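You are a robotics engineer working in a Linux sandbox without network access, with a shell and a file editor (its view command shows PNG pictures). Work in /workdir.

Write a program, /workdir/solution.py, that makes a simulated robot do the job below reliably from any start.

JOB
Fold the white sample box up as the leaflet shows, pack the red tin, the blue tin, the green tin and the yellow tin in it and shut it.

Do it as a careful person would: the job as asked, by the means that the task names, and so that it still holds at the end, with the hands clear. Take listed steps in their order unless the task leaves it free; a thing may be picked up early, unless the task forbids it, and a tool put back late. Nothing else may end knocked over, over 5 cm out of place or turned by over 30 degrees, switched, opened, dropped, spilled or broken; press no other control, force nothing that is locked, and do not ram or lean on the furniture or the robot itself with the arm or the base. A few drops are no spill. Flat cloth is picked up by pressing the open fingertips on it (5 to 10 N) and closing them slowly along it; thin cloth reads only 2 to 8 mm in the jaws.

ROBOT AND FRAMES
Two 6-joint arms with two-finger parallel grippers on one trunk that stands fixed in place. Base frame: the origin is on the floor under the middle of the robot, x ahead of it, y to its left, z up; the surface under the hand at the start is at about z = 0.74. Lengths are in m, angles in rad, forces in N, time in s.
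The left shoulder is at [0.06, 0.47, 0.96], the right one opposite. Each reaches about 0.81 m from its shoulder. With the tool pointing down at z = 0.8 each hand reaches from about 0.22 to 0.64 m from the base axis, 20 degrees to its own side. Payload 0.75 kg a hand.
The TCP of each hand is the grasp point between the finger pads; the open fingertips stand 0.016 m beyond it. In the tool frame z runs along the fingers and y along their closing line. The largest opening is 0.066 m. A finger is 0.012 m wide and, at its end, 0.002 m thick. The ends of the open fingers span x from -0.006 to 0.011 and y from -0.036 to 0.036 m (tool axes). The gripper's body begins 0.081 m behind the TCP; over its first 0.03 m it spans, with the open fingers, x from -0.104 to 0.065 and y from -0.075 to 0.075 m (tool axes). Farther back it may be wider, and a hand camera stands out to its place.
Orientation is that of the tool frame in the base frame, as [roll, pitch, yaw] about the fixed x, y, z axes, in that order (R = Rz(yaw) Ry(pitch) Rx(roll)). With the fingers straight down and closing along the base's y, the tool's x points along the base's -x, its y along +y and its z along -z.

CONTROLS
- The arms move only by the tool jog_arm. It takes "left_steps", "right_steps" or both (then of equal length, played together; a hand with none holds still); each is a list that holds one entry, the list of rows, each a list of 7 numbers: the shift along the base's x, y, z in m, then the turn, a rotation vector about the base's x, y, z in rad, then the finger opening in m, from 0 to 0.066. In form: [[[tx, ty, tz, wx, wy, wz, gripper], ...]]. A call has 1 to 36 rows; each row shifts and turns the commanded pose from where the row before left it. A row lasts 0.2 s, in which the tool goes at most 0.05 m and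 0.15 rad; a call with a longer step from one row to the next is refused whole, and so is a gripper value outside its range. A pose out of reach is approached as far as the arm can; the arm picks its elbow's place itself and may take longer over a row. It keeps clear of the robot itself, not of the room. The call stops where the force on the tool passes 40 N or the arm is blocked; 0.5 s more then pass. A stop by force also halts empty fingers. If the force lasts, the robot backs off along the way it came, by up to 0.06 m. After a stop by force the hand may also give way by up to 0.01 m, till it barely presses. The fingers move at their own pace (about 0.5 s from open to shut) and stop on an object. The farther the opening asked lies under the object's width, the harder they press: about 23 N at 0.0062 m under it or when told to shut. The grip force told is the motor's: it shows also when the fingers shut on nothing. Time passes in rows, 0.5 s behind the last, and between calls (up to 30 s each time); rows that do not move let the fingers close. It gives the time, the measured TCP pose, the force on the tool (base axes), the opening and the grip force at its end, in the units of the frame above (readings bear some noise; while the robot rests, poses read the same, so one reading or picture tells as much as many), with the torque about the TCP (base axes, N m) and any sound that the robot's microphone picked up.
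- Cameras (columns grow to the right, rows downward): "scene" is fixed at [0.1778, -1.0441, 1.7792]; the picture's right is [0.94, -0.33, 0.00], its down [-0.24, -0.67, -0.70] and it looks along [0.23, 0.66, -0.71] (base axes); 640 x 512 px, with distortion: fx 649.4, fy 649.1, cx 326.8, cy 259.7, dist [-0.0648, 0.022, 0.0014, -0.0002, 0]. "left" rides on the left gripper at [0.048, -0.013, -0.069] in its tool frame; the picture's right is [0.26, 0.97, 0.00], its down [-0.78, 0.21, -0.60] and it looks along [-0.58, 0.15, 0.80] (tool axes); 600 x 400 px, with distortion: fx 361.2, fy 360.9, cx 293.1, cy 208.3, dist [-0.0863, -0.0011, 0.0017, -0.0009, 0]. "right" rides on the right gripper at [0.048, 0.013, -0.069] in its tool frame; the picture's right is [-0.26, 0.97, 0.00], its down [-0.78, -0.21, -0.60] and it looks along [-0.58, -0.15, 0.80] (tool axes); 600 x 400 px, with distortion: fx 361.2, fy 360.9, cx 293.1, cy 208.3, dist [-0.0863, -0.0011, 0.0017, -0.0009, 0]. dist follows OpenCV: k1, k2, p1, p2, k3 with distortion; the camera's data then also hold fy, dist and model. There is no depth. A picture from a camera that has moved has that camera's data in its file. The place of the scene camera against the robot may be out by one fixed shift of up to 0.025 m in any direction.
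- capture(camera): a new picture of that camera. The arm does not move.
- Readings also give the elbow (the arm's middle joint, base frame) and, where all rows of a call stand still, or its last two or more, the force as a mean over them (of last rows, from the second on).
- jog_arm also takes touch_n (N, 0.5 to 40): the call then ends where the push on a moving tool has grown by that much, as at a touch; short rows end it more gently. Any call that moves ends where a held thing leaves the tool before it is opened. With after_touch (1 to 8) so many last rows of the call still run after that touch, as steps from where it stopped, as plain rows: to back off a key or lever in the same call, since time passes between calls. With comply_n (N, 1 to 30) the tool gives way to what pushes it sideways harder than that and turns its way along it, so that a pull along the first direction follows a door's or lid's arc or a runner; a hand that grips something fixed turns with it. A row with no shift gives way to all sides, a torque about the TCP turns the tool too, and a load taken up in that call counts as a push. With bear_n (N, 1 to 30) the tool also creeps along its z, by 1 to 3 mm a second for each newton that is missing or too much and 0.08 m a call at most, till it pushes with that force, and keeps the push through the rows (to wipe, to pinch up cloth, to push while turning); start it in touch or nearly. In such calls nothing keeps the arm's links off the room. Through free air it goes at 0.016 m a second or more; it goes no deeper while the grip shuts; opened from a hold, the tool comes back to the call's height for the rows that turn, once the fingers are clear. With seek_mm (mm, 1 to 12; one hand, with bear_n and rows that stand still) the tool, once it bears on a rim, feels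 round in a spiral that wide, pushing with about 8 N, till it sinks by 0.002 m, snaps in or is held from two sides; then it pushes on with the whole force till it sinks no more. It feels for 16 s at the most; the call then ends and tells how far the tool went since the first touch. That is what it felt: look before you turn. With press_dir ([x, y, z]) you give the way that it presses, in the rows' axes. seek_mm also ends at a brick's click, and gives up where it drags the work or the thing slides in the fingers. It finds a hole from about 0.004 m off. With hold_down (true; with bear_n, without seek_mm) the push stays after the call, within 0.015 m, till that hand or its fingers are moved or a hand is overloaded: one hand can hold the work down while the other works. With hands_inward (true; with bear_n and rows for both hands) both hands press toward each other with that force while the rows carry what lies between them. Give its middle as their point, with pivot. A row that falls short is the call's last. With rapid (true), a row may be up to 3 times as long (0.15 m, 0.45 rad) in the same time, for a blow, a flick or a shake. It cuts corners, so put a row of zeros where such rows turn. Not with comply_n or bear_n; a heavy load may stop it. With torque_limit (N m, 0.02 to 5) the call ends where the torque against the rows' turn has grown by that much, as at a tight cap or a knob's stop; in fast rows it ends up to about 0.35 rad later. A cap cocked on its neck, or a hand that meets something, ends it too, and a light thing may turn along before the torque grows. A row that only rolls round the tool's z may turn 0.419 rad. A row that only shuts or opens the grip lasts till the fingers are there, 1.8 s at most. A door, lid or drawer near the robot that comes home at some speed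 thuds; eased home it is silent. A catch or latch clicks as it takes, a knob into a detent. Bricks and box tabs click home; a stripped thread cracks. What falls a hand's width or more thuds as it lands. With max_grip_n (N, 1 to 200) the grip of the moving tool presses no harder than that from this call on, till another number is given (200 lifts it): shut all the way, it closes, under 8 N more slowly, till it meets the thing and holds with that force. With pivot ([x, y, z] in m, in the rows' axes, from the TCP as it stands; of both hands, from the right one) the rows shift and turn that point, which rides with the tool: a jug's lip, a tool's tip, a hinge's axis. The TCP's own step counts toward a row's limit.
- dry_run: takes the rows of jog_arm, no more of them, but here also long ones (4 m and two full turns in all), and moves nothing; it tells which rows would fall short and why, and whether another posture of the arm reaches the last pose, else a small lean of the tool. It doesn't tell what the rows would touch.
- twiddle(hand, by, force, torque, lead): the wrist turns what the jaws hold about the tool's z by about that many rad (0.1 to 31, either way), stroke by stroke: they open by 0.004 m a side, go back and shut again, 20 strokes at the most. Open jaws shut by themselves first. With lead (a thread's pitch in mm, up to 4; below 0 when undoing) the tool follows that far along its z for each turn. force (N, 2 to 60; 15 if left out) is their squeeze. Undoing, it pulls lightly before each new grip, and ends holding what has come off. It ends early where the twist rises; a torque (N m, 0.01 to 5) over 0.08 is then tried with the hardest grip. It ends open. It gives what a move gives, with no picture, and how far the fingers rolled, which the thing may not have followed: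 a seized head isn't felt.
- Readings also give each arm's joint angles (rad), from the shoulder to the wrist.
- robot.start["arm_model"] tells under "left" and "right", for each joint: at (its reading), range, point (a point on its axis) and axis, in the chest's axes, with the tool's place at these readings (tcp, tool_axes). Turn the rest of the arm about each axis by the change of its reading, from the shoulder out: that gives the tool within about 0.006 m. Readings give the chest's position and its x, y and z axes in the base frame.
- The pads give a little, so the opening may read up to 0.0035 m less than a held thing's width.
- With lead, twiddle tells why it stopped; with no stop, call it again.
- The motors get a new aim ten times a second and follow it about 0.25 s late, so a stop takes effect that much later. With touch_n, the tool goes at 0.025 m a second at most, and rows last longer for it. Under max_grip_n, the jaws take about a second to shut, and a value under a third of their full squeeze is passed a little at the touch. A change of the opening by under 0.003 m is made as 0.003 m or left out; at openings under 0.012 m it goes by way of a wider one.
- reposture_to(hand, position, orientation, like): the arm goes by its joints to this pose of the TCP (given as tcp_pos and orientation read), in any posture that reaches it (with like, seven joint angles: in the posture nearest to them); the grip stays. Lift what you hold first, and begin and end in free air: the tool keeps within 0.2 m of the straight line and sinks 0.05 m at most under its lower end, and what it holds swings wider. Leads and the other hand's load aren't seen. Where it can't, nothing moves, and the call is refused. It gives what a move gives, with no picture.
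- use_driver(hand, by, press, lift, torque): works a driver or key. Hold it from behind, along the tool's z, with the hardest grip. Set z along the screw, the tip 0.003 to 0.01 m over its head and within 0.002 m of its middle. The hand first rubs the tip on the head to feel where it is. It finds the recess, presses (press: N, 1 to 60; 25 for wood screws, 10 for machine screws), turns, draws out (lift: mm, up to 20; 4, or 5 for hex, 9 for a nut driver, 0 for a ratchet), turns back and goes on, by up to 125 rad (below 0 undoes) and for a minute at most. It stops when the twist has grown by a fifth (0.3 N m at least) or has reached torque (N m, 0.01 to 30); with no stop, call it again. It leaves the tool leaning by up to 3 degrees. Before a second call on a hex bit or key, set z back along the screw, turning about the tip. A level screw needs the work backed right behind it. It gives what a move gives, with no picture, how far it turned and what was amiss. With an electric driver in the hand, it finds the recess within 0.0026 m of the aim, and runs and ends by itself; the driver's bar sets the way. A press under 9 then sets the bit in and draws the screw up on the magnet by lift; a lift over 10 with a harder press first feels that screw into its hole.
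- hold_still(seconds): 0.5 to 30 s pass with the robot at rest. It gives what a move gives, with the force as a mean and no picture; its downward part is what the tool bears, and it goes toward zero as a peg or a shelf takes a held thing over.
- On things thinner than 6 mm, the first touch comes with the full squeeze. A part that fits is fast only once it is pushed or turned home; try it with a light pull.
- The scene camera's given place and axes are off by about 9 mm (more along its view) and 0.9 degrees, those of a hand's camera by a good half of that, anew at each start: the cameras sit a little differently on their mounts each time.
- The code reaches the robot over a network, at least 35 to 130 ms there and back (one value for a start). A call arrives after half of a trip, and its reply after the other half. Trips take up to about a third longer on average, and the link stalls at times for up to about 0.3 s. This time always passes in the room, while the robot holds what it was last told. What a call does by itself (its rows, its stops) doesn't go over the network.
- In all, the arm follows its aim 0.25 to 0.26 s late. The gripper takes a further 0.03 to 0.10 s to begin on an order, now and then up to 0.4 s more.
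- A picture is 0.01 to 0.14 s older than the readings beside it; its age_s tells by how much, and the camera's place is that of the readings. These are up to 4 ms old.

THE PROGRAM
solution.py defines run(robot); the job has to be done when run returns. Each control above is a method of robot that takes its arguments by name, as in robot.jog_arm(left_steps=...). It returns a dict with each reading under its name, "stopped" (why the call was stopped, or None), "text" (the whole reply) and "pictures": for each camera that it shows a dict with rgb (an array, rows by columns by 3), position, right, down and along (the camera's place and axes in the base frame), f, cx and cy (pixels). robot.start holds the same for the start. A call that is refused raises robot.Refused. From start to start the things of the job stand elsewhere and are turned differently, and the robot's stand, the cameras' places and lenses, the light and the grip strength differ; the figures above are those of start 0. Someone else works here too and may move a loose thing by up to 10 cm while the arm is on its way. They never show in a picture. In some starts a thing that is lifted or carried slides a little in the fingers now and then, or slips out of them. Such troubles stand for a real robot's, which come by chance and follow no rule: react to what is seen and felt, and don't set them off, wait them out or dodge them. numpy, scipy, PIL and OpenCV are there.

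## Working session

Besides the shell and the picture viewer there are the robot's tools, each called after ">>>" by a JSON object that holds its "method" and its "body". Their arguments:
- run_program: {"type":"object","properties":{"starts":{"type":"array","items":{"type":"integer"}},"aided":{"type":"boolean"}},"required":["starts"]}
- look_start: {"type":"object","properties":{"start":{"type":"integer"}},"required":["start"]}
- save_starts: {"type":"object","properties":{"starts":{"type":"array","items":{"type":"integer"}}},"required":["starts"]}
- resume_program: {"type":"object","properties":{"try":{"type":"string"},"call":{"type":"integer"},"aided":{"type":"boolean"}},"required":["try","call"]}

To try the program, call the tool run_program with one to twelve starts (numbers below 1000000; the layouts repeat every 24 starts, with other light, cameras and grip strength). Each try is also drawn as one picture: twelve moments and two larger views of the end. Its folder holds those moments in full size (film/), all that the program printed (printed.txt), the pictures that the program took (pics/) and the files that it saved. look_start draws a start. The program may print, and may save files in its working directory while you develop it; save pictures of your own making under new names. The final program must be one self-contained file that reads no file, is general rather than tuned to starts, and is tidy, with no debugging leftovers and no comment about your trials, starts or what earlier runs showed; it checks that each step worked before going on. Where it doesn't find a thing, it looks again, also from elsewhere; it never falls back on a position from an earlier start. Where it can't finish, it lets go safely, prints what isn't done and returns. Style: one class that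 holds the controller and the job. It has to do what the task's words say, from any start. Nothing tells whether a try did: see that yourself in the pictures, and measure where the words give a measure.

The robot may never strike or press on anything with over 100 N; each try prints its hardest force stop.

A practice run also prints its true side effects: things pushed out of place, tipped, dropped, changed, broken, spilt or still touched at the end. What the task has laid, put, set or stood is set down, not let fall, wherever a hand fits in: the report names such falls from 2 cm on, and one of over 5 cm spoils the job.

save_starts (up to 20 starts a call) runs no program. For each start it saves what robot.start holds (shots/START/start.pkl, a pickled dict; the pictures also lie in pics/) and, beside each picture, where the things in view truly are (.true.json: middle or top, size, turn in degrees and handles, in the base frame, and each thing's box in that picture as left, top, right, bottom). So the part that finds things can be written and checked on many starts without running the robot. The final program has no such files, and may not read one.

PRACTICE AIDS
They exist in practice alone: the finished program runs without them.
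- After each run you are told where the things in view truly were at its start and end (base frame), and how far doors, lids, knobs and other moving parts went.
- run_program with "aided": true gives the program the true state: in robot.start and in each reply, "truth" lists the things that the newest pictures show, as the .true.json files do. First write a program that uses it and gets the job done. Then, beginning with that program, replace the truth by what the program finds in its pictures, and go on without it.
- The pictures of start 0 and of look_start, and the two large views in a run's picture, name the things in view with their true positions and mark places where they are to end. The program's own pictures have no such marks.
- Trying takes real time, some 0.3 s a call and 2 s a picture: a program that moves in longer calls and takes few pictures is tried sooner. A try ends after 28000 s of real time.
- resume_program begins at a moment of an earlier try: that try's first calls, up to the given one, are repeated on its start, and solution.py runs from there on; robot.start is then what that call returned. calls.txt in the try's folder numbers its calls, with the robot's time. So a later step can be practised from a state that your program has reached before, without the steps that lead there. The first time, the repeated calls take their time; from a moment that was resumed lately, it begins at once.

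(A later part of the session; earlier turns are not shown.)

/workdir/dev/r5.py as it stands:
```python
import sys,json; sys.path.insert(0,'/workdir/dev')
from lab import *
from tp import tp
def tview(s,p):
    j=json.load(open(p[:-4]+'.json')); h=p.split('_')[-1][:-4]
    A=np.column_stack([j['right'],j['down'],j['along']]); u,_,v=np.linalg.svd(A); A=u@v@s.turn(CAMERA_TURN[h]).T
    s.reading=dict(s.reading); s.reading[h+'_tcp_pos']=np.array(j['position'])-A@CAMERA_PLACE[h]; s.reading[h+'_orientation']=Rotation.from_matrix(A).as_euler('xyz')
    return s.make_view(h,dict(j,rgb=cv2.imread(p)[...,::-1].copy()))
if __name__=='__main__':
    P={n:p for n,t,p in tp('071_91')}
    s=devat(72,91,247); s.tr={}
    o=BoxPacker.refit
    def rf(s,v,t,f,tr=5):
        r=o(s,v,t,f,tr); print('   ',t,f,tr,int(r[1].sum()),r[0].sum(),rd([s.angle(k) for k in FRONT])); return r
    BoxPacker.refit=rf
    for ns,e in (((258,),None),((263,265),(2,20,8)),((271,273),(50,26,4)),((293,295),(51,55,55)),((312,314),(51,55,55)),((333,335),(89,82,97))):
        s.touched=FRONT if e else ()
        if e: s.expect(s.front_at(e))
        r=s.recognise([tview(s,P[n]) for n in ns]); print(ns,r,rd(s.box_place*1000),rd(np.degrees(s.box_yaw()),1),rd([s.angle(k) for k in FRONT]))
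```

```bash
cd /workdir && sed -n 1,122p solution.py
```

```text
"""Folds the white sample box, packs the four tins in it and shuts it."""
import contextlib
import functools
import itertools
import re

import cv2
import numpy as np
from scipy.optimize import least_squares
from scipy.spatial.transform import Rotation

HANDS = ("left", "right")
OTHER = {"left": "right", "right": "left"}
SIDE = {"left": 1, "right": -1}
X, Y, Z = np.eye(3)
TABLE = 0.74
OPEN = 0.066
ROW = 0.2
HOLD = 15  # N with which a hand holds the box down
BENCH = (0.392, -0.005)  # where both hands reach every part of the box

# The arm: links, joint ranges, the hand camera's mount and the middle of the fingertips (tool axes).
SHOULDER = {hand: np.array([0.06, 0.47 * SIDE[hand], 0.96]) for hand in HANDS}
UPPER_ARM = np.array([0.05955, 0.0, 0.3])
FOREARM = 0.3
WRIST_TO_TCP = 0.19974
JOINT_LOW = np.array([-3.0, -1.7, 0.27, -2.9, 0.25, -3.0])
JOINT_HIGH = np.array([3.0, 1.21, 3.0, 2.9, 2.17, 3.0])
BENT = 0.6  # the elbow's angle from which the arm is well clear of its full stretch
SOFTNESS = np.array([0.37, 0.31, 0.16, 0.7, 0.7, 0.5])  # degrees per N m
CAMERA_PLACE = {hand: np.array([0.0477, -0.0126 * SIDE[hand], -0.0692]) for hand in HANDS}
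CAMERA_TURN = {"left": np.radians([-31.15, -23.98, 72.48]), "right": np.radians([-25.67, -33.36, 100.85])}
TIP = np.array([0.004, 0.0, 0.0151])
CORNER = 0.0047
# The hand's body as blocks (middle, half size) from the fingertips: rail, camera bar and wrist.
BODY = np.array([[[-0.002, 0, -0.105], [0.018, 0.072, 0.017]],
                 [[-0.025, 0, -0.122], [0.087, 0.024, 0.03]],
                 [[-0.004, 0, -0.185], [0.033, 0.036, 0.065]]])
# Spread of an arm's unknowns: joint zeros, its foot's shift and lean, its camera's shift and turn.
ARM_SPREAD = np.r_[[0.03] * 6, [0.005] * 3, [0.004] * 2, [0.006] * 3, [0.008] * 3]

# The blank in mm, as it lies flat: x runs to its right side, y to the lid. Each panel has a parent,
# a point on its crease, the crease's axis and the right half (or right one of a pair) of its outline.
CARD = 0.003
BLANK = (
    ("floor", None, (0, 0), (1, 0), [(91.5, -81.5), (91.5, 81.5)]),
    ("side*", "floor", (91.5, 0), (0, -1), [(91.5, -78.3), (130.8, -78.3), (130.8, 78.3), (91.5, 78.3)]),
    ("front ear*", "side*", (0, -78.3), (-1, 0),
     [(94.7, -127.5), (118.6, -127.5), (128.9, -108.5), (128.9, -78.3), (94.7, -78.3)]),
    ("back ear*", "side*", (0, 78.3), (1, 0), [(94.5, 78.3), (128.5, 78.3), (128.5, 104), (118.4, 124), (94.5, 124)]),
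    ("front", "floor", (0, -81.5), (-1, 0), [(91.5, -120.5), (91.5, -81.5)]),
    ("rim", "front", (0, -120.5), (-1, 0), [(87.3, -127.5), (87.3, -120.5)]),
    ("inner", "rim", (0, -127.5), (-1, 0), [(85, -163), (87.3, -127.5)]),
    ("back", "floor", (0, 81.5), (1, 0), [(91.5, 81.5), (91.5, 120.5)]),
    ("lid", "back", (0, 120.5), (1, 0), [(87.2, 120.5), (87.2, 271), (80, 274)]),
    ("wing*", "lid", (87.2, 0), (0, -1),
     [(87.2, 126), (94.5, 128.2), (101.5, 134), (109, 144), (117.3, 160), (117.3, 253), (87.2, 265)]),
    ("flap", "lid", (0, 274), (1, 0), [(80, 274), (71, 300.5)]),
)
TAB = [(33, -163), (34, -166), (65, -166), (66, -163)]
SLOT = [(32, -72.5), (68, -72.5), (68, -76.5), (32, -76.5)]
FRONT = ("front", "rim", "inner")
LOCKED = ({"front": 89, "rim": 82, "inner": 97}
          | {f"{name} {which}": 90 for name in ("side", "front ear") for which in HANDS})
# Stages of rolling the front: its three angles, and the backing fingertip's height and distance from it in mm.
ROLL = ((85, 42, 8, 30, 4), (86, 60, 10, 26, 3), (86, 78, 12, 22, 2), (86, 95, 14, 20, 2), (87, 97, 28, 18, 1),
        (88, 96, 42, 17, 1))
CLOSE_ROLL = ((84, 10, 70, 26, 2), (87, 12, 90, 26, 1), *3 * [(89, 15, 108, 25, 0)], *4 * [(90, 20, 120, 23, 0)],
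              *4 * [(90, 40, 115, 20, 0)], *10 * [(90, 65, 108, 18, 0)])
# Its last stages, with the fingers straight down: their height and opening in mm, and their push in N.
ROLL_END = ((15, 26, 4), *8 * [(5.5, 26, 3)], (5.5, 26, 0), *2 * [(6, 21, -1)], *2 * [(7, 17, -2)], (7, 13, -2),
            (7, 10, 0))
# Creases that are searched for together in the pictures: least and greatest angle and step in degrees.
CREASE_SEARCHES = (*({f"side {which}": (-4, 130, 2)} for which in HANDS),
                   *({f"{end} ear {which}": (-80, 130, 2)} for end in ("front", "back") for which in HANDS),
                   {"front": (0, 96, 3), "rim": (2, 82, 20), "inner": (-10, 98, 4)},
                   {"back": (0, 93, 3), "lid": (-6, 102, 1.5)},
                   *({name: (-80, 140, 2)} for name in ("wing left", "wing right", "flap")))

# Each tin's hue, the hue's reach, its least saturation and its place in the box in mm.
TINS = {"red": (0, 16, 0.42, (-40, 31)), "blue": (222, 22, 0.5, (40, 31)),
        "green": (138, 28, 0.35, (-40, -25)), "yellow": (45, 12, 0.6, (40, -25))}
ROUND, IN_PART = 0.8, 0.45  # share of its circle that a tin fills when it shows whole, and in part
TIN_LID, TIN_GRIP, CARRY = TABLE + 0.018, TABLE + 0.0095, TABLE + 0.056


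class Unfinished(Exception):
    """A step could not be done."""


class Stopped(Unfinished):
    """The robot stopped a move."""


class Hemmed(Unfinished):
    """A hand has no room for a move."""


class BoxPacker:
    """The controller and the job."""

    def __init__(self, robot):
        self.robot = robot
        self.reading = robot.start
        self.calibration = {hand: np.zeros(len(ARM_SPREAD)) for hand in HANDS}
        self.aim = {hand: self.joints(hand) for hand in HANDS}
        self.goal = {hand: self.joints(hand) for hand in HANDS}
        self.way = {hand: np.ones(6) for hand in HANDS}
        self.remainder = {hand: np.zeros(6) for hand in HANDS}
        self.astray, self.touched, self.bent_ear = (), (), None
        self.carrying, self.clicks = False, 0
        self.tins, self.bench = {}, np.array(BENCH)
        self.grip = {hand: OPEN for hand in HANDS}
        self.force = {hand: np.zeros(3) for hand in HANDS}
        self.effort = dict.fromkeys(HANDS, 1.0)
        self.leaflet_foot = 0.6
        self.build_blank()
        self.box_place = np.array([0.0, 0.0, TABLE + CARD / 2])
        self.box_axes = np.eye(3)
        self.fold = np.zeros(len(self.names))

    # ------------------------------------------------------------------ kinematics
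```

```bash
cd /workdir && sed -n 340,476p solution.py; sed -n 960,1006p solution.py; sed -n 1078,1126p solution.py
```

```text
        return track[:-1] + [(before + (q - before) * share, grip, 0 * Z) for share in (0.6, 0.9, 1.0)]

    # ------------------------------------------------------------------ keeping clear

    def hand_distance(self, points, pose, opening):
        """Least distances of points from a hand's fingers and from its body."""
        local = (points - pose[0]) @ pose[1]
        x, y, back = np.abs(local[:, 0]), np.abs(local[:, 1]) - opening / 2, -local[:, 2]
        fingers = np.max([-back, back - 0.09, 0.936 * (x - 0.005 - 0.377 * back), x - 0.03,
                          0.92 * (y - 0.002 - 0.42 * back), y - 0.028, -y], axis=0)
        beyond = np.abs(local[:, None] - BODY[:, 0]) - BODY[:, 1]
        body = np.linalg.norm(np.maximum(beyond, 0), axis=2) + np.minimum(beyond.max(2), 0)
        return fingers.min(), body.min()

    @staticmethod
    def hand_points(pose, opening):
        """Points spread over a hand's fingers and over its body."""
        fingers = [[a * (0.005 + 0.377 * back), b * (opening / 2 + 0.002 + 0.4 * back), -back]
                   for back in (0, 0.02, 0.04, 0.065) for a in (-1, 1) for b in (-1, 1)]
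        grid = np.stack(np.meshgrid(np.linspace(-1, 1, 5), np.linspace(-1, 1, 5), (-1, 0, 1)), -1).reshape(-1, 1, 3)
        body = (BODY[:, 0] + grid * BODY[:, 1]).reshape(-1, 3)
        return pose[0] + fingers @ pose[1].T, pose[0] + body @ pose[1].T

    def card_points(self, moving=None):
        """Points on the box's edges and faces, but for a panel that is being moved and those that it carries."""
        origins, axes = self.panels()
        keep = ~self.carries[self.names.index(moving), self.card_panel] if moving else slice(None)
        panel = self.card_panel[keep]
        return origins[panel] + np.einsum("nij,nj->ni", axes[panel], self.card_point[keep])

    def arm_gap(self, q, grip):
        """Distance between the two arms, for joint angles and openings by hand."""
        poses = {hand: self.tip(hand, q[hand]) for hand in HANDS}
        forearms = {hand: np.linspace(*self.links(hand, q[hand])[:2], 9) for hand in HANDS}
        gaps = [np.linalg.norm(forearms["left"][:, None] - forearms["right"], axis=2).min() - 0.08]
        for hand, other in OTHER.items():
            points = np.vstack(self.hand_points(poses[other], grip[other]))
            gaps += [*self.hand_distance(points, poses[hand], grip[hand]),
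                     min(self.hand_distance(forearms[other], poses[hand], grip[hand])) - 0.04]
        return min(gaps)

    def room_gap(self, points):
        """Distance of points from the table, the cloths around the work, the robot's stand and the leaflet."""
        x, y, z = points.T
        cloths = np.maximum(np.minimum(0.32 - np.abs(y), np.maximum(0.57 - x, -0.17 - y)), z - 0.79)
        return min((z - TABLE).min(), cloths.min(), np.maximum(x - 0.178, z - 0.86).min(),
                   np.max([0.82 * (self.leaflet_foot - x + 0.7 * (z - TABLE)), y + 0.12, z - 1.01], axis=0).min())

    def free_gap(self, hand, q, grip, card):
        """How far a hand that is on its way stays from all else."""
        pose = self.tip(hand, q)
        other = OTHER[hand]
        return min(*self.hand_distance(card, pose, grip), self.room_gap(np.vstack(self.hand_points(pose, grip))),
                   self.arm_gap({hand: q, other: self.joints(other)}, {hand: grip, other: self.grip[other]}) - 0.005)

    def ease(self, hand, place, axes, grip, card):
        """The least room, in m, that the joints and the hand's body have at a pose for work."""
        q, other = self.joints_for(hand, place, axes), OTHER[hand]
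        room = 0.15 * self.joint_room(q)
        if room < 0:
            return room
        return min(room, self.room_gap(self.hand_points((place, axes), grip)[1]),
                   self.hand_distance(card, (place, axes), grip)[1],
                   self.arm_gap({hand: q, other: self.joints(other)}, {hand: grip, other: self.grip[other]}))

    def around(self, azimuth, tilt, spread=(40, 15)):
        """Tool axes near a wish (degrees, in the box's axes), the nearest first."""
        steps = [np.arange(-(reach // size), reach // size + 1) * size for reach, size in zip(spread, (10, 5))]
        changes = sorted(itertools.product(*steps), key=lambda change: np.hypot(change[0] / 10, change[1] / 5))
        return [self.turn(Z * self.box_yaw()) @ self.pointing(azimuth + a, tilt + t) for a, t in changes]

    def choose(self, hand, wishes, path, moving=None, enough=0.012):
        """The first of the wished tool axes, or its half turn, that leaves the hand room all along path(axes)."""
        card, best = self.card_points(moving), (0.0, None)
        for wish in wishes:
            for axes in (wish, wish * [-1, -1, 1]):
                room = np.inf
                for pose in path(axes):
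                    room = min(room, self.ease(hand, *pose[:3], card))
                    if room <= best[0]:
                        break
                else:
                    best = (room, axes)
            if best[0] > enough:
                break
        if best[1] is None:
            raise Hemmed(f"the {hand} hand has no room for its work")
        return best[1]

    def route(self, hand, end, grip):
        """Joint-angle stations of a free way to the joint angles end."""
        start, card, wide = self.goal[hand], self.card_points(), max(grip, self.grip[hand])

        def raised(q, height, back):
            place, axes = self.tip(hand, q)
            place, outward = place + max(height - place[2], 0) * Z, self.unit((place - SHOULDER[hand]) * [1, 1, 0])
            for nearer in np.arange(back, back + 0.15, 0.005):
                up = self.joints_for(hand, place - nearer * outward, axes)
                if up[2] > min(q[2], BENT) - 0.05:
                    break
            return np.clip(up, JOINT_LOW, JOINT_HIGH)

        enough = min(0.025, *(self.free_gap(hand, q, wide, card) - 0.003 for q in (start, end)))
        best = (-np.inf, None)
        for height, back in ((0.82, 0), (0.87, 0), (0.87, 0.08), (0.93, 0), (0.93, 0.16), (1.0, 0.05), (1.02, 0.2)):
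            stations = [raised(start, height, 0), raised(start, height, back), raised(end, height, back),
                        raised(end, height, 0), end]
            gap = min(self.free_gap(hand, q, wide, card) for a, b in zip([start] + stations, stations)
                      for q in np.linspace(a, b, int(np.abs((b - a) * [3, 3, 2, 1, 1, 0.7]).max() / 0.1) + 2)[1:])
            if gap > best[0]:
                best = (gap, stations)
            if gap >= enough:
                break
        if best[0] < min(enough, 0.003):
            raise Hemmed(f"no free way for the {hand} hand")
        return [b for a, b in zip([start] + best[1], best[1]) if np.abs(b - a).max() > 1e-4] or [end]

    def travel(self, hand, place, axes, grip=None):
        """Takes a hand through free air to a pose."""
        grip = self.grip[hand] if grip is None else grip
        end = self.joints_for(hand, place, axes)
        if self.joint_room(end) < -0.02:
            raise Hemmed(f"a place is out of the {hand} hand's reach")
        self.drive({hand: self.swing(hand, self.route(hand, end, grip), grip)}, rest=1)

    def park(self, hand):
        """Lets go of the box, and takes the hand out of the other one's way."""
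        if self.force[hand].any():
            self.lift_off(hand, 0.07)
        place = np.array([0.33, 0.38 * SIDE[hand], 1.02])
        if np.linalg.norm(self.tip(hand)[0] - place) > 0.03:
            self.travel(hand, place, self.pointing(-20 * SIDE[hand], 10), OPEN)

    def clear(self):
        for hand in sorted(HANDS, key=lambda hand: (self.force[hand].any(), -SIDE[hand] * self.tip(hand)[0][1])):
            self.park(hand)


    # ------------------------------------------------------------------ getting ready

    def viewpoint(self, hand, target, axes, distance):
        """Place of the fingertips at which the camera has a target in the free part of its picture."""
        ray = self.turn(CAMERA_TURN[hand]) @ self.unit([0, -0.18, 1])
        return target - axes @ (CAMERA_PLACE[hand] - TIP + distance * ray)

    def point_camera(self, hand, target, azimuth, slant, distance):
        """Has a camera look at a target toward an azimuth, slanting from straight down (degrees)."""
        to_tool = self.tool_axes(self.turn(CAMERA_TURN[hand]) @ [0, -0.1, 1], Y).T

        def path(sight):
            axes = sight @ to_tool
            return [(target - distance * sight[:, 2] - axes @ (CAMERA_PLACE[hand] - TIP), axes, OPEN)]

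        wishes = [self.pointing(azimuth, slant, roll) for roll in (0, 20, -20, 40, -40, 65, -65, 90)]
        self.travel(hand, *path(self.choose(hand, wishes, path, None, 0.03))[0])

    def sights(self, hand, panels):
        """Targets (mm from the box's middle), azimuths, slants and distances from which a hand sees some panels."""
        lid, side = self.angle("back") + self.angle("lid"), SIDE[hand]
        if hand == "left" and ("lid" in panels or lid > 15):
            target = (0, np.interp(lid, [100, 170], [110, 20]), 70)
            ways = (-10, 30, 0.34), (-90, 5, 0.35), (-45, 35, 0.36), (-25, 20, 0.39)
        else:
            x, y, _ = self.in_box(self.card_points()[self.card_panel == self.names.index(panels[0])].mean(0))
            target = (0.6 * x, np.clip(0.5 * y + 35 * side, -55, 55), 20)
            ways = (-90 * side, 28, 0.27), (-55 * side, 30, 0.28), (-110 * side, 38, 0.27), (-60 * side, 15, 0.38)
        return [(target, *way) for way in ways]

    def look(self, hand, panels=("floor",), sights=None):
        """Fits the box to what a hand's camera shows of it; what was touched is looked at from two places."""
        views = []
        for target, azimuth, slant, distance in sights or self.sights(hand, panels):
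            with contextlib.suppress(Hemmed):
                self.point_camera(hand, self.at(*target), azimuth + np.degrees(self.box_yaw()), slant, distance)
                views = [*views[-1:], self.snap(hand)]
                if len(views) > bool(self.touched) and self.recognise(views):
                    self.touched = ()
                    return
        raise Unfinished("the box was not recognised")

    def watch(self):
        """Looks at the box with the left hand, from where that is out of the right one's way."""
        ways = (-25, 30, 0.4), (-45, 25, 0.42), (-10, 35, 0.38), (-35, 35, 0.44)
        self.look("left", sights=[((0, 0, 20), *way) for way in ways])
    @staticmethod
    def finger_at(point, axes, toward, opening=OPEN):
        """The pose that has one fingertip at a point and the other one toward a direction from it."""
        return point + axes[:, 1] * np.sign(axes[:, 1] @ toward) * opening / 2, axes, opening

    def corner_at(self, point, axes, toward, opening=OPEN):
        """The pose that has the lower corner of one fingertip at a point."""
        return self.finger_at(point + CORNER * axes[:, 0] * np.sign(axes[2, 0]), axes, toward, opening)

    @staticmethod
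    def shifted(pose, shift):
        return pose[0] + shift, *pose[1:3], 0 * Z

    @staticmethod
    def dwell(pose, seconds):
        return [pose] * round(seconds / ROW)

    def work(self, hand, poses, step=0.006, **options):
        """Moves one hand while the other one, if it holds the box down, bears against its pushes."""
        holder = OTHER[hand]
        tracks = {hand: self.line(hand, poses, step)}
        if self.force[holder][2] == -HOLD:
            tracks[holder] = [(self.goal[holder], self.grip[holder], -HOLD * Z - force * [0.7, 0.7, 0])
                              for _, _, force in tracks[hand]]
        self.drive(tracks, **options)

    def perform(self, hand, wishes, path, step=0.006, moving=None):
        """Goes to the start of path(axes) and along it, with the first wished axes that suit; returns them."""
        axes = self.choose(hand, wishes, path, moving)
        poses = path(axes)
        self.travel(hand, *poses[0][:3])
        self.work(hand, poses[1:], step)
        return axes

    def lift_off(self, hand, height=0.05):
        place, axes = self.tip(hand, self.goal[hand])
        self.move(hand, (place, axes, self.grip[hand], 0 * Z), (place + 0.006 * Z, axes), (place + height * Z, axes),
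                  step=0.012)

    def back_off(self, first):
        """After a stop, lets go of the card and draws the hands back along their fingers, but for one that holds."""
        for hand in (first, OTHER[first]):
            place, axes = self.tip(hand)
            near = self.free_gap(hand, self.joints(hand), self.grip[hand], self.card_points()) < 0.02
            if near and not self.force[hand].any():
                opening = min(self.reading[hand + "_grip_width"] + 0.012 * (hand == first), OPEN)
                with contextlib.suppress(Stopped):
                    self.move(hand, *self.dwell((place, axes, max(opening, 0), 0 * Z), 0.6),
                              (place - 0.04 * axes[:, 2] + 0.01 * Z, axes))
```

```bash
cd /workdir && sed -n 1186,1208p solution.py; sed -n 1312,1338p solution.py; sed -n 1618,1993p solution.py
```

```text
                self.back_off("right")
        raise Unfinished("the box could not be slid to where both hands reach it")

    def holds(self, hand, x, y):
        miss = np.abs(self.tip(hand)[0] - self.at(x, y, 5))
        return self.force[hand].any() and np.all(miss < [0.015, 0.015, 0.008]) and abs(self.box_yaw()) < 0.18

    def hold(self, hand, x, y):
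        """Holds the box's floor down with the shut fingers."""
        if self.holds(hand, x, y):
            return
        if self.force[OTHER[hand]].any():
            self.clear()
        self.park(OTHER[hand])
        if self.force[hand].any():
            self.lift_off(hand, 0.07)
        self.place_box(hand)
        self.park(OTHER[hand])
        place = self.at(x, y, 2)
        self.perform(hand, self.around(-80 * SIDE[hand], 40),
                     lambda axes: [(place + height * Z, axes, 0) for height in (0.06, 0.006, 0.002, 0)], 0.01)
        self.press(hand, -HOLD * Z)

            self.clear()

    def achieve(self, what, hand, spot, panels, plan, *arguments, tries=6, effort=1.0):
        """With the box held down at a spot, looks at it and does to some panels what plan() names, till that is None.

        A move that has to be repeated is made with more force, and one that was stopped with less.
        """
        self.effort, last = {hand: effort, OTHER[hand]: 1.0}, None
        for attempt in range(tries + 1):
            try:
                self.hold(OTHER[hand], *spot)
                self.look(hand, panels)
                action = plan()
                if action is None:
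                    return
                if attempt < tries and self.holds(OTHER[hand], *spot):
                    self.effort[hand] *= 1.12 if action == last else 1
                    self.touched, last = panels, action
                    action(hand, *arguments)
            except Stopped:
                last = None
                self.back_off(hand)
        raise Unfinished(what)

    # ------------------------------------------------------------------ sides and ears

    def side_wishes(self, hand, sign, tilt=30):

    # ------------------------------------------------------------------ back wall, wings and flap

    @staticmethod
    def lid_at(back, lid, flap=None):
        return {"back": back, "lid": lid} | ({} if flap is None else {"flap": flap})

    def pry_lid(self, hand):
        """Lifts the flat lid by a fingertip on the edge of its flap."""
        def pose(axes, depth, angle, push=0.0, lift=0):
            angles = self.lid_at(0, angle, 0)
            lean = self.turn(self.box_axes[:, 0] * np.radians(-np.interp(angle, [0, 12, 55, 85], [13, 30, 22, 5])))
            return (*self.finger_at(self.on("flap", (0, 300.5 - depth, -1.5), angles), lean @ axes, -Y),
                    self.panel_axes("lid", angles) @ [0, -push, lift])

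        def lift(axes):
            return [self.shifted(pose(axes, -6, 0), 0.03 * Z), *self.dwell(pose(axes, -6, 0), 0.6),
                    pose(axes, -4, 0, 0, -3), *self.dwell(pose(axes, 1, 0, 7, -4), 1), pose(axes, 1, 2, 7, 1),
                    pose(axes, 1, 6, 5, 1)]

        axes = self.perform(hand, self.around(0, 0, (0, 10)), lift, 0.003)
        self.work(hand, [*(pose(axes, 2, angle, 2, 1) for angle in (12, 25, 45, 65)),
                         *self.dwell(pose(axes, 2, 85, 2, 1), 3.6), pose(axes, 0, 85), pose(axes, -25, 80)], 0.008)
        self.expect(self.lid_at(0, 40))

    def pull_lid(self, hand):
        """Pinches the lid from its end and pulls the back wall off the table by it."""
        now = self.angle("back"), self.angle("lid")
        raised = now[0], max(now[1], 40 - now[0])

        def pose(axes, back, lid, opening=0.0, pull=0, y=262):
            lid_axes = self.panel_axes("lid", self.lid_at(back, max(lid, 40 - back)))
            return (self.on("lid", (0, y, 0), self.lid_at(back, lid)), lid_axes @ self.panel_axes("lid").T @ axes,
                    opening, pull * lid_axes[:, 1])

        def path(axes):
            return [pose(axes, *now, OPEN, 0, 320), pose(axes, *now, OPEN), pose(axes, *raised, OPEN),
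                    *self.dwell(pose(axes, *raised), 0.8), *self.dwell(pose(axes, 5, 85), 3.6 * (now[1] < 28)),
                    pose(axes, 5, 50, 0, 4), pose(axes, 25, 48, 0, 5), pose(axes, 45, 40, 0, 5),
                    *self.dwell(pose(axes, 65, 30, 0, 6), 3.6), pose(axes, 55, 25), pose(axes, 35, 27),
                    *self.dwell(pose(axes, 35, 27, 0.05), 0.8), pose(axes, 35, 27, 0.05, 0, 320)]

        self.perform(hand, [self.tool_axes(-self.panel_axes("lid")[:, 1], self.face("lid"))], path, 0.008, "back")
        self.expect(self.lid_at(30, 33))

    def push_back(self, hand):
        """Slides the shut fingers down behind the lid and pushes the back wall upright."""
        start, now = (self.angle("back"), self.angle("lid")), max(self.angle("back"), 25)
        axes = self.box_axes @ self.pointing(-90, 38, 180)

        def pose(name, y, back, lid, off=5, push=0):
            angles = self.lid_at(back, lid)
            return self.on(name, (0, y, -off), angles), axes, 0, push * self.face(name, angles)

        self.travel(hand, *pose("lid", 325, *start, 40)[:3])
        self.work(hand, [pose("lid", 255, *start, 15), pose("lid", 220, now, 80 - now),
                         pose("lid", 140, now, 80 - now, 8), pose("back", 120, now, 0, 12),
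                         pose("back", 114, now + 10, 0, 7, 3), pose("back", 112, 70, 0, 5, 4),
                         *self.dwell(pose("back", 110, 90, 0, 5, 6), 4.6), pose("back", 112, 70, 0),
                         (self.at(0, 170, 50), axes), (self.at(0, 260, 90), axes)], 0.008)
        self.expect(self.lid_at(45, 25))

    def fold_back(self):
        def plan():
            back, slope = self.angle("back"), self.angle("back") + self.angle("lid")
            if slope < 20:
                return self.pry_lid
            return self.pull_lid if back < 18 or slope < 50 else self.push_back if back < 38 else None

        self.achieve("the back wall is not folded up", "left", (0, 12), ("back", "lid", "flap"), plan, tries=8)

    def twist(self, hand, name, point, bent, rest, lean=0):
        """Pinches a wing or the flap from the lid's end and turns it to the angles bent, then back to those of rest."""
        start = {panel: max(self.angle(panel), -10) for panel in bent}

        def pose(axes, angles, opening=0.001):
            share = (angles[name] - start[name]) / (bent[name] - start[name])
            turn = self.panel_axes(name, angles) @ self.turn(Z * np.radians(lean) * share) @ self.panel_axes(name).T
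            return self.on(name, point, angles), turn @ axes, opening

        def turning(axes, first, last, count):
            return [pose(axes, {panel: first[panel] + (last[panel] - first[panel]) * k / count for panel in first})
                    for k in range(1, count + 1)]

        def path(axes):
            first, last = pose(axes, start, 0.05), pose(axes, rest, 0.03)
            return [self.shifted(first, -0.035 * axes[:, 2]), *self.dwell(first, 0.4),
                    *self.dwell(pose(axes, start), 0.8), *turning(axes, start, bent, 9),
                    *self.dwell(pose(axes, bent), 3), *turning(axes, bent, rest, 4), *self.dwell(last, 0.8),
                    self.shifted(last, -0.045 * last[1][:, 2])]

        self.perform(hand, [self.tool_axes(-self.panel_axes(name)[:, 1], self.face(name))], path, 0.008, "back")
        self.expect(rest)

    def clip_wing(self, hand, name, sign):
        """Squeezes a half-folded wing flat onto the lid, so that it springs back to square."""
        now, upright = self.angle(name), {"lid": 82 - self.angle("back")}

        def pose(axes, wing, inset, off=0, lid=upright):
            angles = lid | {name: wing}
            near = self.on("lid", (sign * (87.2 - inset), 240, -1.5 - off), angles)
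            far = self.on(name, (sign * 109, 240, -1.5 - off), angles)
            down, closing = -self.panel_axes("lid", angles)[:, 1], self.unit(far - near)
            inward = sign * np.cross(down, closing)
            tool = self.tool_axes(down + 0.29 * inward, closing * axes[1, 1])
            return ((near + far) / 2 - CORNER * tool[:, 0] * np.sign(tool[:, 0] @ inward), tool,
                    np.linalg.norm(far - near))

        def path(axes):
            first, flat = pose(axes, now, 8, 12, {}), pose(axes, 175, 22)[:2]
            away = self.shifted(first, -0.03 * first[1][:, 2])
            return [away, first, pose(axes, now, 8, 0, {}), pose(axes, now, 8),
                    *(pose(axes, wing, np.interp(wing, [now, 150], [8, 22])) for wing in np.linspace(now, 165, 9)[1:]),
                    *self.dwell((*flat, 0), 4), *self.dwell((*flat, 0.02), 0.6),
                    *(pose(axes, wing, 18, 6) for wing in (140, 115, 90)), away]

        self.perform(hand, self.around(0, 0, (0, 0)), path, 0.006, "back")
        self.expect({name: 95, "lid": 32})

    def twist_wing(self, hand, name, sign):
        self.twist(hand, name, (sign * 108, 244, 0), {name: 130}, {name: 74}, -20 * sign)

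    def fold_wing(self, which):
        name = "wing " + which

        def plan():
            return self.twist_wing if self.angle(name) < 55 else self.clip_wing if self.angle(name) < 88 else None

        self.achieve(f"the lid's {which} wing is not folded", "left", (0, 12), ("back", "lid", name), plan,
                     name, -SIDE[which])

    def twist_flap(self, hand):
        self.twist(hand, "flap", (-58, 284, 0), self.lid_at(17, 0, 123), self.lid_at(32, 22, 66))

    def fold_flap(self):
        """Folds the flap, and puts up the back wall again, which sinks under that."""
        def plan():
            return self.twist_flap if self.angle("flap") < 45 else self.push_back if self.angle("back") < 36 else None

        self.achieve("the lid's flap is not folded", "left", (0, 12), ("back", "lid", "flap"), plan)

    # ------------------------------------------------------------------ the tins

    def sight_tins(self, view):
        """For each colour, how round the patch is that looks most like that tin, and where it lies."""
        hue, saturation, value = cv2.split(cv2.cvtColor(cv2.GaussianBlur(view["rgb"], (0, 0), 1), cv2.COLOR_RGB2HSV))
        lens = np.array([[view["f"], 0, view["cx"]], [0, view["fy"], view["cy"]], [0, 0, 1]])
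        eye, axes = view["pose"]
        seen = dict.fromkeys(TINS, (0.0, None))
        for colour, (middle, reach, vivid, _) in TINS.items():
            mask = (np.abs((2.0 * hue - middle + 180) % 360 - 180) < reach) & (saturation > 255 * vivid) & (value > 45)
            mask = cv2.morphologyEx(np.uint8(mask), cv2.MORPH_OPEN, np.ones((5, 5)))
            for outline in cv2.findContours(mask, cv2.RETR_LIST, cv2.CHAIN_APPROX_NONE)[0]:
                flat = cv2.undistortPoints(np.float32(outline), lens, np.array(view["dist"], float))[:, 0]
                rays = np.c_[flat, np.ones(len(flat))] @ axes.T
                rim = np.float32(eye[:2] + rays[:, :2] * (TIN_LID - eye[2]) / np.minimum(rays[:, 2:], -0.01)) * 1000
                centre, radius = cv2.minEnclosingCircle(rim)
                fill = cv2.contourArea(rim) / (np.pi * max(radius, 22) ** 2)
                if radius < 32 and fill > seen[colour][0]:
                    seen[colour] = fill, np.array(centre) / 1000
        self.tins |= {colour: place for colour, (fill, place) in seen.items() if fill > ROUND}
        return seen

    def find_tin(self, colour):
        """Looks for a tin where it was last seen, then over the rest of the table and at what shows in part."""
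        places = [self.tins[colour]] if colour in self.tins else []
        for place in places + [(0.4, -0.24), (0.56, -0.24), (0.3, -0.26), (0.47, -0.14), (0.32, -0.1), (0.4, 0.0),
                               (0.55, -0.05), (0.35, -0.36), (0.52, -0.36)]:
            for _ in range(2):
                bearing = np.degrees(np.arctan2(*(place - SHOULDER["right"][:2])[::-1]))
                self.point_camera("right", np.array([*place, TIN_LID]), bearing, 10, 0.27)
                fill, place = self.sight_tins(self.snap("right"))[colour]
                if fill > ROUND:
                    return
                if fill < IN_PART or np.linalg.norm(place - SHOULDER["right"][:2]) > 0.66:
                    break
        raise Unfinished(f"the {colour} tin was not found")

    def pick_tin(self, colour, goal):
        """Grips a tin after a last look from close by; returns the tool axes for setting it down, or None."""
        place = np.array([*self.tins[colour], TIN_GRIP])

        def squared(axes):
            return self.turn(Z * (self.box_yaw() + np.pi / 2 - np.arctan2(axes[1, 2], axes[0, 2]))) @ axes

        def path(axes):
            return [(self.viewpoint("right", place, axes, 0.155), axes, OPEN), (place, axes, OPEN),
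                    (goal + 0.05 * Z, squared(axes), OPEN), (goal, squared(axes), OPEN)]

        near_box = np.all(np.abs(self.in_box(place)[:2]) < 135)
        wishes = self.around(90, 15, (0, 10)) if near_box else self.reaching("right", place, 20)
        axes = self.choose("right", wishes, path)
        self.travel("right", *path(axes)[0])
        fill, seen = self.sight_tins(self.snap("right"))[colour]
        if fill < IN_PART or np.linalg.norm(seen - place[:2]) > 0.015:
            return None
        place[:2] = self.tins[colour]
        self.move("right", (place + 0.03 * Z, axes), *self.dwell((place, axes), 0.6),
                  *self.dwell((place, axes, 0.036), 1), step=0.008)
        if self.has_tin():
            return squared(axes)
        self.move("right", *self.dwell((place, axes, OPEN), 0.8), (place + 0.05 * Z, axes), step=0.01)
        return None

    def has_tin(self):
        return self.grip["right"] < 0.04 and 0.042 < self.reading["right_grip_width"] < 0.051

    def put_tin(self, colour, axes):
        """Carries the held tin low over the front wall and sets it down on the floor of the box."""
        x, y = TINS[colour][3]
        place, held = self.tip("right", self.goal["right"])
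        self.carrying = True
        self.move("right", (place + 0.024 * Z, held), step=0.008)
        self.watch()
        if self.in_place(0.035):
            self.move("right", (place * [1, 1, 0] + CARRY * Z, held),
                      (self.at(x, y - 10, 0) * [1, 1, 0] + CARRY * Z, axes), (self.at(x, y, 32), axes), step=0.012)
            place, held = self.at(x, y, 6), axes
        self.move("right", *self.dwell((place, held), 0.6))
        self.tins[colour] = place[:2]
        self.let_tin_go()

    def let_tin_go(self):
        self.carrying = False
        place, axes = self.tip("right", self.goal["right"])
        self.move("right", *self.dwell((place, axes, 0.057, 0 * Z), 1), (place + 0.06 * Z, axes), step=0.01)

    def set_tin_down(self):
        """Lowers a tin that is held until it rests on something, and lets it go there."""
        if self.carrying and self.has_tin():
            place, axes = self.tip("right")
            with contextlib.suppress(Stopped):
                self.move("right", (place * [1, 1, 0] + (TABLE + 0.006) * Z, axes))
            self.let_tin_go()

    def pack_tin(self, colour):
        x, y = TINS[colour][3]
        for _ in range(7):
            try:
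                self.find_tin(colour)
                self.watch()
                if not self.in_place(0.03):
                    self.place_box("right")
                    continue
                if np.linalg.norm(self.tins[colour] - self.at(x, y, 0)[:2]) < 0.009:
                    return
                axes = self.pick_tin(colour, self.at(x, y, 6))
                if axes is not None:
                    self.put_tin(colour, axes)
            except Stopped:
                self.tins[colour] = self.tip("right")[0][:2]
                self.set_tin_down() if self.carrying and self.has_tin() else self.let_tin_go()
        raise Unfinished(f"the {colour} tin is not in its place in the box")

    # ------------------------------------------------------------------ shutting the lid

    def on_lid(self, axes, back, lid, height=60, off=0, push=0, down=0):
        """The pose with one fingertip on the lid, so far from its hinge, and the other one behind the back wall."""
        tilt = min(194 - back - lid, np.interp(back + lid, [80, 125], [50, 62]))
        point = self.on("lid", (0, 120.5 + height, -1.5 - off), self.lid_at(back, lid))
        return (*self.finger_at(point, self.turn(self.box_axes[:, 0] * np.radians(-tilt)) @ axes, Y),
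                self.box_axes @ [0, -push, -down])

    def brace_front(self):
        """Puts the shut fingers against the front wall, so that the box cannot slide away."""
        self.perform("right", self.around(90, 35, (0, 10)),
                     lambda axes: [(self.at(0, y, z), axes, 0) for y, z in ((-102, 60), (-102, 24), (-87, 24))], 0.008)

    def lower_lid(self):
        """Brings the lid down until its flap is just over the front wall; returns the hand's axes for on_lid."""
        back, lid = self.angle("back"), self.angle("lid")

        def path(axes):
            stages = [(back, 100 - back, 55), (back, 120 - back, 55), (60, 68, 55, 0, 2), (75, 62, 56, 0, 2),
                      (88, 60, 58, 0, 2), (90, 68, 60, 0, 2), (90, 77, 60, 0, 1)]
            return [self.on_lid(axes, back, lid, 130, 35), self.on_lid(axes, back, max(lid, 85 - back), 120),
                    *(self.on_lid(axes, *stage) for stage in stages if stage[0] + stage[1] > min(back + lid, 160))]

        axes = self.perform("left", self.around(0, 0, (0, 10)), path, 0.006, "back")
        self.expect(self.lid_at(90, 75))
        return axes

    def tuck_flap(self, lid_axes):
        """Shoves the flap's edge in over the front wall, and lets the pressed lid slip it inside."""
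        axes, inward = self.tip("right", self.goal["right"])[1], self.box_axes[:, 1]

        def poses(*stages):
            return [(self.at(0, y, z), axes, 0, push * inward) for y, z, push in stages]

        self.move("right", *poses((-100, 26, 0), (-100, 51, 0), (-85, 51, 0), (-76, 51, 2), (-69, 50, 3)),
                  step=0.004, rest=2)
        self.move("left", self.on_lid(lid_axes, 90, 80, 60, 0, 2, 3), self.on_lid(lid_axes, 90, 83, 60, 0, 2, 5),
                  rest=3)
        self.move("right", *poses((-72, 49, 0), (-76, 49, 0), (-84, 50, 0)), step=0.002)
        self.move("right", *poses((-98, 50, 0), (-98, 26, 0), (-87, 24, 0)))
        self.expect(self.lid_at(90, 85, 93))

    def press_lid(self, axes):
        self.move("left", self.on_lid(axes, 90, 87, 60, 0, 4, 4),
                  *self.dwell(self.on_lid(axes, 90, 90, 60, 0, 4, 10), 6))
        shut = self.on_lid(axes, 90, 90)
        self.move("left", shut, self.shifted(shut, 0.012 * Z + 0.004 * Y), self.shifted(shut, 0.05 * Z + 0.004 * Y))
        self.expect(self.lid_at(87, 93, 86))

    def shut_lid(self):
        for attempt in range(4):
            try:
                self.park("right")
                self.look("left")
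                if self.angle("back") + self.angle("lid") > 176 and self.angle("back") > 80:
                    return
                if attempt < 3:
                    if self.angle("back") < 26:
                        self.fold_flap()
                        self.park("right")
                    if not self.in_place(0.02):
                        self.place_box("left")
                    self.touched = ("back", "lid")
                    self.brace_front()
                    axes = self.lower_lid()
                    self.tuck_flap(axes)
                    self.press_lid(axes)
                    self.move("right", (self.at(0, -105, 26),), (self.at(0, -115, 70),), step=0.01)
            except Stopped:
                self.back_off("right")
        raise Unfinished("the lid is not shut")

    # ------------------------------------------------------------------ the job

    def steps(self):
        yield self.get_ready
        yield self.lay_out
        yield self.bring_blank
        for step, which in itertools.product((self.lift_side, self.fold_side), ("right", "left")):
            yield functools.partial(step, which)
        for end in ("back", "front"):
            for which in ("right", "left"):
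                yield functools.partial(self.fold_ear, end, which)
        yield self.fold_front
        self.bench = np.array(BENCH)
        yield self.fold_back
        for which in ("right", "left"):
            yield functools.partial(self.fold_wing, which)
        yield self.fold_flap
        yield self.clear
        for colour in TINS:
            yield functools.partial(self.pack_tin, colour)
        yield self.shut_lid
        yield self.clear

    def let_go(self):
        """Sets down what is held, and takes both hands clear as far as they can be."""
        for move in (self.set_tin_down, functools.partial(self.back_off, "right"), self.clear):
            with contextlib.suppress(Unfinished, self.robot.Refused):
                move()

    def do(self, step):
        """Does a step; if it fails, once more from the beginning with the hands clear."""
        try:
            step()
        except (Unfinished, self.robot.Refused):
            self.let_go()
            step()

    def do_job(self):
        try:
            for step in self.steps():
                self.do(step)
            print("The box is folded, packed and shut.")
        except (Unfinished, self.robot.Refused) as trouble:
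            self.let_go()
            print(f"The box is not packed and shut: {trouble}.")


def run(robot):
    BoxPacker(robot).do_job()
```

```bash
cd /workdir && cat dev/r6.py; echo ------; cat dev/tp.py; echo ------; sed -n 145,204p solution.py; sed -n 1128,1187p solution.py; ls runs/098_start145; ls runs/098_start145/pics | wc -l; cat runs/098_start145/pics/384_left.json | head -40
```

```text
import sys,json; sys.path.insert(0,'/workdir/dev')
from r5 import *
def setup(run,lo,hi):
    P={n:p for n,t,p in tp(run)}
    s=devat(94,2,213); s.tr={}; s.note=lambda *a:None
    s.calibration={h:np.zeros(len(ARM_SPREAD)) for h in HANDS}
    s.fold=np.zeros(len(s.names)); s.touched=(); s.expect({'back ear right':55})
    s.box_place=np.array([.4,-.005,TABLE+CARD/2]); s.box_axes=np.eye(3)
    s.reading=dict(s.reading,left_grip_width=.066,right_grip_width=.066)
    V=[tview(s,P[n]) for n in P if lo<=n<=hi]
    print(run,len(V),s.calibrate(V),rd(s.box_place*1000))
    return s,P
for run,lo,hi,pairs in (('095_146',150,190,[(250,252),(258,260),(266,268),(274,276),(302,304),(310,312),(318,320),(326,328)]),('095_98',122,161,[(221,223),(229,231)]),('095_122',125,165,[(225,227),(233,235)])):
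    s,P=setup(run,lo,hi)
    s.expect({'side left':25})
    for ns in pairs:
        s.touched=('back ear right','side right'); s.expect({'back ear right':-10,'side right':52})
        r=s.recognise([tview(s,P[n]) for n in ns]); print(ns,r,rd(s.box_place*1000),rd([s.angle(k) for k in ('back ear right','side right','front ear right','side left')],1),flush=True)
------
import sys,glob,cv2,numpy as np
def tp(run):
    d='/workdir/runs/'+run.replace('_','_start')
    C=[l.split() for l in open(d+'/calls.txt')]; C=[(int(c[0]),float(c[1])) for c in C if c[3]=='capture']
    P=sorted(p for p in glob.glob(d+'/pics/*.png') if not p.split('/')[-1].startswith('000'))
    assert len(P)==len(C),(len(P),len(C))
    return [(n,t,p) for (n,t),p in zip(C,P)]
if __name__=='__main__':
    a=sys.argv; L=[x for x in tp(a[1]) if int(a[2])<=x[0]<=int(a[3])]; nc=int(a[4]); sc=float(a[5]); I=[]
    for n,t,p in L:
        i=cv2.resize(cv2.imread(p),None,fx=sc,fy=sc,interpolation=cv2.INTER_AREA); cv2.putText(i,f'{n} {t:.0f}s',(3,14),0,.5,(0,255,255),1); I.append(i)
    while len(I)%nc: I.append(0*I[0])
    cv2.imwrite('/workdir/v/a.png',np.vstack([np.hstack(I[k:k+nc]) for k in range(0,len(I),nc)]))
------
    def tool_axes(self, along, closing):
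        """Tool axes with the fingers along one way and closing as nearly as can be along another."""
        across = self.unit(np.cross(closing, along))
        return np.column_stack([across, np.cross(self.unit(along), across), self.unit(along)])

    def links(self, hand, q):
        """Elbow, wrist, TCP, tool axes and joint axes for the joint angles q."""
        frames = [np.eye(3)]
        for axis, angle in zip((Z, Y, Y, Z, Y, Z), q):
            frames.append(frames[-1] @ self.turn(axis * angle))
        elbow = SHOULDER[hand] + frames[2] @ UPPER_ARM
        wrist = elbow + frames[3][:, 2] * FOREARM
        axes = np.array([frame[:, column] for frame, column in zip(frames, (2, 1, 1, 2, 1, 2))])
        return elbow, wrist, wrist + frames[6][:, 2] * WRIST_TO_TCP, frames[6], axes

    def solve(self, hand, tcp, axes):
        """Joint angles for a TCP pose; out of reach, the elbow's angle lies under its range."""
        wrist = tcp - WRIST_TO_TCP * axes[:, 2] - SHOULDER[hand]
        upper, crank = np.linalg.norm(UPPER_ARM), np.arctan2(UPPER_ARM[0], UPPER_ARM[2])
        cosine = (wrist @ wrist - upper ** 2 - FOREARM ** 2) / (2 * upper * FOREARM)
        bend = np.arccos(np.clip(cosine, -1, 1))
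        waist = np.arctan2(wrist[1], wrist[0])
        shoulder = (np.arctan2(np.hypot(*wrist[:2]), wrist[2]) - crank
                    - np.arctan2(FOREARM * np.sin(bend), upper + FOREARM * np.cos(bend)))
        rest = (self.turn(Z * waist) @ self.turn(Y * (shoulder + bend + crank))).T @ axes
        return np.array([waist, shoulder, bend + crank - max(cosine - 1, 0), np.arctan2(rest[1, 2], rest[0, 2]),
                         np.arccos(np.clip(rest[2, 2], -1, 1)), np.arctan2(rest[2, 1], -rest[2, 0])])

    def joints(self, hand):
        """Joint angles as read; the TCP reading tells them more finely than the encoders do."""
        axes = Rotation.from_euler("xyz", self.reading[hand + "_orientation"]).as_matrix()
        return self.solve(hand, np.array(self.reading[hand + "_tcp_pos"]), axes)

    def tip(self, hand, q=None, calibration=None):
        """True place and axes of the fingertips for read joint angles."""
        c = self.calibration[hand] if calibration is None else calibration
        _, _, tcp, axes, _ = self.links(hand, (self.joints(hand) if q is None else q) + c[:6])
        lean = self.turn([c[9], c[10], 0])
        return SHOULDER[hand] + c[6:9] + lean @ (tcp + axes @ TIP - SHOULDER[hand]), lean @ axes

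    def joints_for(self, hand, place, axes):
        """The joint readings at which the fingertips truly have this pose."""
        c = self.calibration[hand]
        back = self.turn([c[9], c[10], 0]).T
        tcp = SHOULDER[hand] + back @ (place - axes @ TIP - SHOULDER[hand] - c[6:9])
        return self.solve(hand, tcp, back @ axes) - c[:6]

    def camera(self, hand, q=None, calibration=None):
        """True place and axes (right, down, along) of a hand's camera."""
        c = self.calibration[hand] if calibration is None else calibration
        place, axes = self.tip(hand, q, c)
        return (place + axes @ (CAMERA_PLACE[hand] + c[11:14] - TIP),
                axes @ self.turn(c[14:17]) @ self.turn(CAMERA_TURN[hand]))

    @staticmethod
    def joint_room(q):
        """How far the joints are from the ends of their ranges; negative beyond them."""
        return min(np.min(q - JOINT_LOW), np.min(JOINT_HIGH - q))

    # ------------------------------------------------------------------ motion
    def dragging(self, places, axes):
        """Poses that come down on the card with the shut fingers, drag it through some places and rise again."""
        pulls = 3.5 * self.unit(np.gradient(places, axis=0))
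        first, last = (places[0], axes, 0, -7 * Z), (places[-1], axes, 0, -7 * Z)
        return [self.shifted(first, 0.06 * Z), self.shifted(first, 0.006 * Z), self.shifted(first, 0),
                *self.dwell(first, 0.6), *((place, axes, 0, pull - 7 * Z) for place, pull in zip(places, pulls)),
                *self.dwell(last, 0.6), self.shifted(last, 0), self.shifted(last, 0.06 * Z)]

    def reaching(self, hand, place, tilt):
        """Tool axes that lean away from a hand's shoulder toward a place, the best first."""
        x, y, _ = place - SHOULDER[hand]
        return self.around(np.degrees(np.arctan2(y, x) - self.box_yaw()), tilt, (30, 20))

    def slide_blank(self):
        """Drags the blank under the fingertips, by both its ends, to its working place."""
        middle, yaw = self.at(0, 0, 2), self.box_yaw()
        shift = np.r_[self.bench - middle[:2], 0]
        shares = np.linspace(0, 1, int((np.linalg.norm(shift) + 0.25 * abs(yaw)) / 0.005) + 4)
        corners = [self.on("inner", (x, -166, -1.5)) for x in (-85, 85)]
        flat = all(z < TABLE + 0.009 and y > self.bench[1] - 0.2 for _, y, z in corners)
        tracks = {}
        self.park("left")
        for hand, y in (("right", -142 if flat else -20), ("left", 260)):
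            places = [middle + shift * [share, min(1.5 * share, 1), 0]
                      + self.turn(-Z * yaw * share) @ (self.at(0, y, 2) - middle) for share in shares]
            path = functools.partial(self.dragging, np.array(places))
            poses = path(self.choose(hand, self.reaching(hand, np.mean(places, axis=0), 25), path))
            self.travel(hand, *poses[0][:3])
            tracks[hand] = self.line(hand, poses[1:], 0.01)
        self.drive(tracks)

    def slide_tray(self):
        """Draws the box by its locked front wall to its working place."""
        place, back = self.at(0, -78, 24), self.turn(-Z * self.box_yaw())
        end = np.r_[self.bench, self.box_place[2]] + back @ (place - self.box_place)

        def path(axes):
            return [(place + 0.04 * Z, axes, 0.035), (place, axes, 0.035), *self.dwell((place, axes, 0.006), 1),
                    *self.dwell((end, back @ axes, 0.006), 0.6), *self.dwell((end, back @ axes, 0.035), 1),
                    (end + 0.04 * Z, back @ axes, 0.035)]

        self.park("left")
        self.perform("right", self.around(0, 10, (0, 10)), path)

    def in_place(self, allowed):
        return np.abs(self.box_place[:2] - self.bench).max() < allowed and abs(self.box_yaw()) < 7 * allowed

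    def place_box(self, hand, allowed=0.014):
        """Looks at the box, and slides it to its working place, square to the robot, if it is not there."""
        for more in (0, 0, 0.003, 0.006, 0.01, 0.015):
            self.park(OTHER[hand])
            self.look(hand)
            if self.in_place(allowed + more):
                return
            try:
                self.slide_tray() if self.front_rolled() else self.slide_blank()
                self.box_place, self.box_axes = np.r_[self.bench, TABLE + CARD / 2], np.eye(3)
            except Stopped:
                self.back_off("right")
        raise Unfinished("the box could not be slid to where both hands reach it")
calls.txt
film
film.png
pics
printed.txt
solution.py
202
{"position": [0.2228, 0.1171, 1.1034], "right": [-0.0774, 0.9868, -0.1424], "down": [0.7954, 0.1471, 0.5878], "along": [0.601, -0.0678, -0.7964], "f": 361.2, "cx": 293.1, "cy": 208.3, "fy": 360.9, "dist": [-0.0863, -0.0011, 0.0017, -0.0009, 0], "model": "radial", "age_s": 0.042}
```

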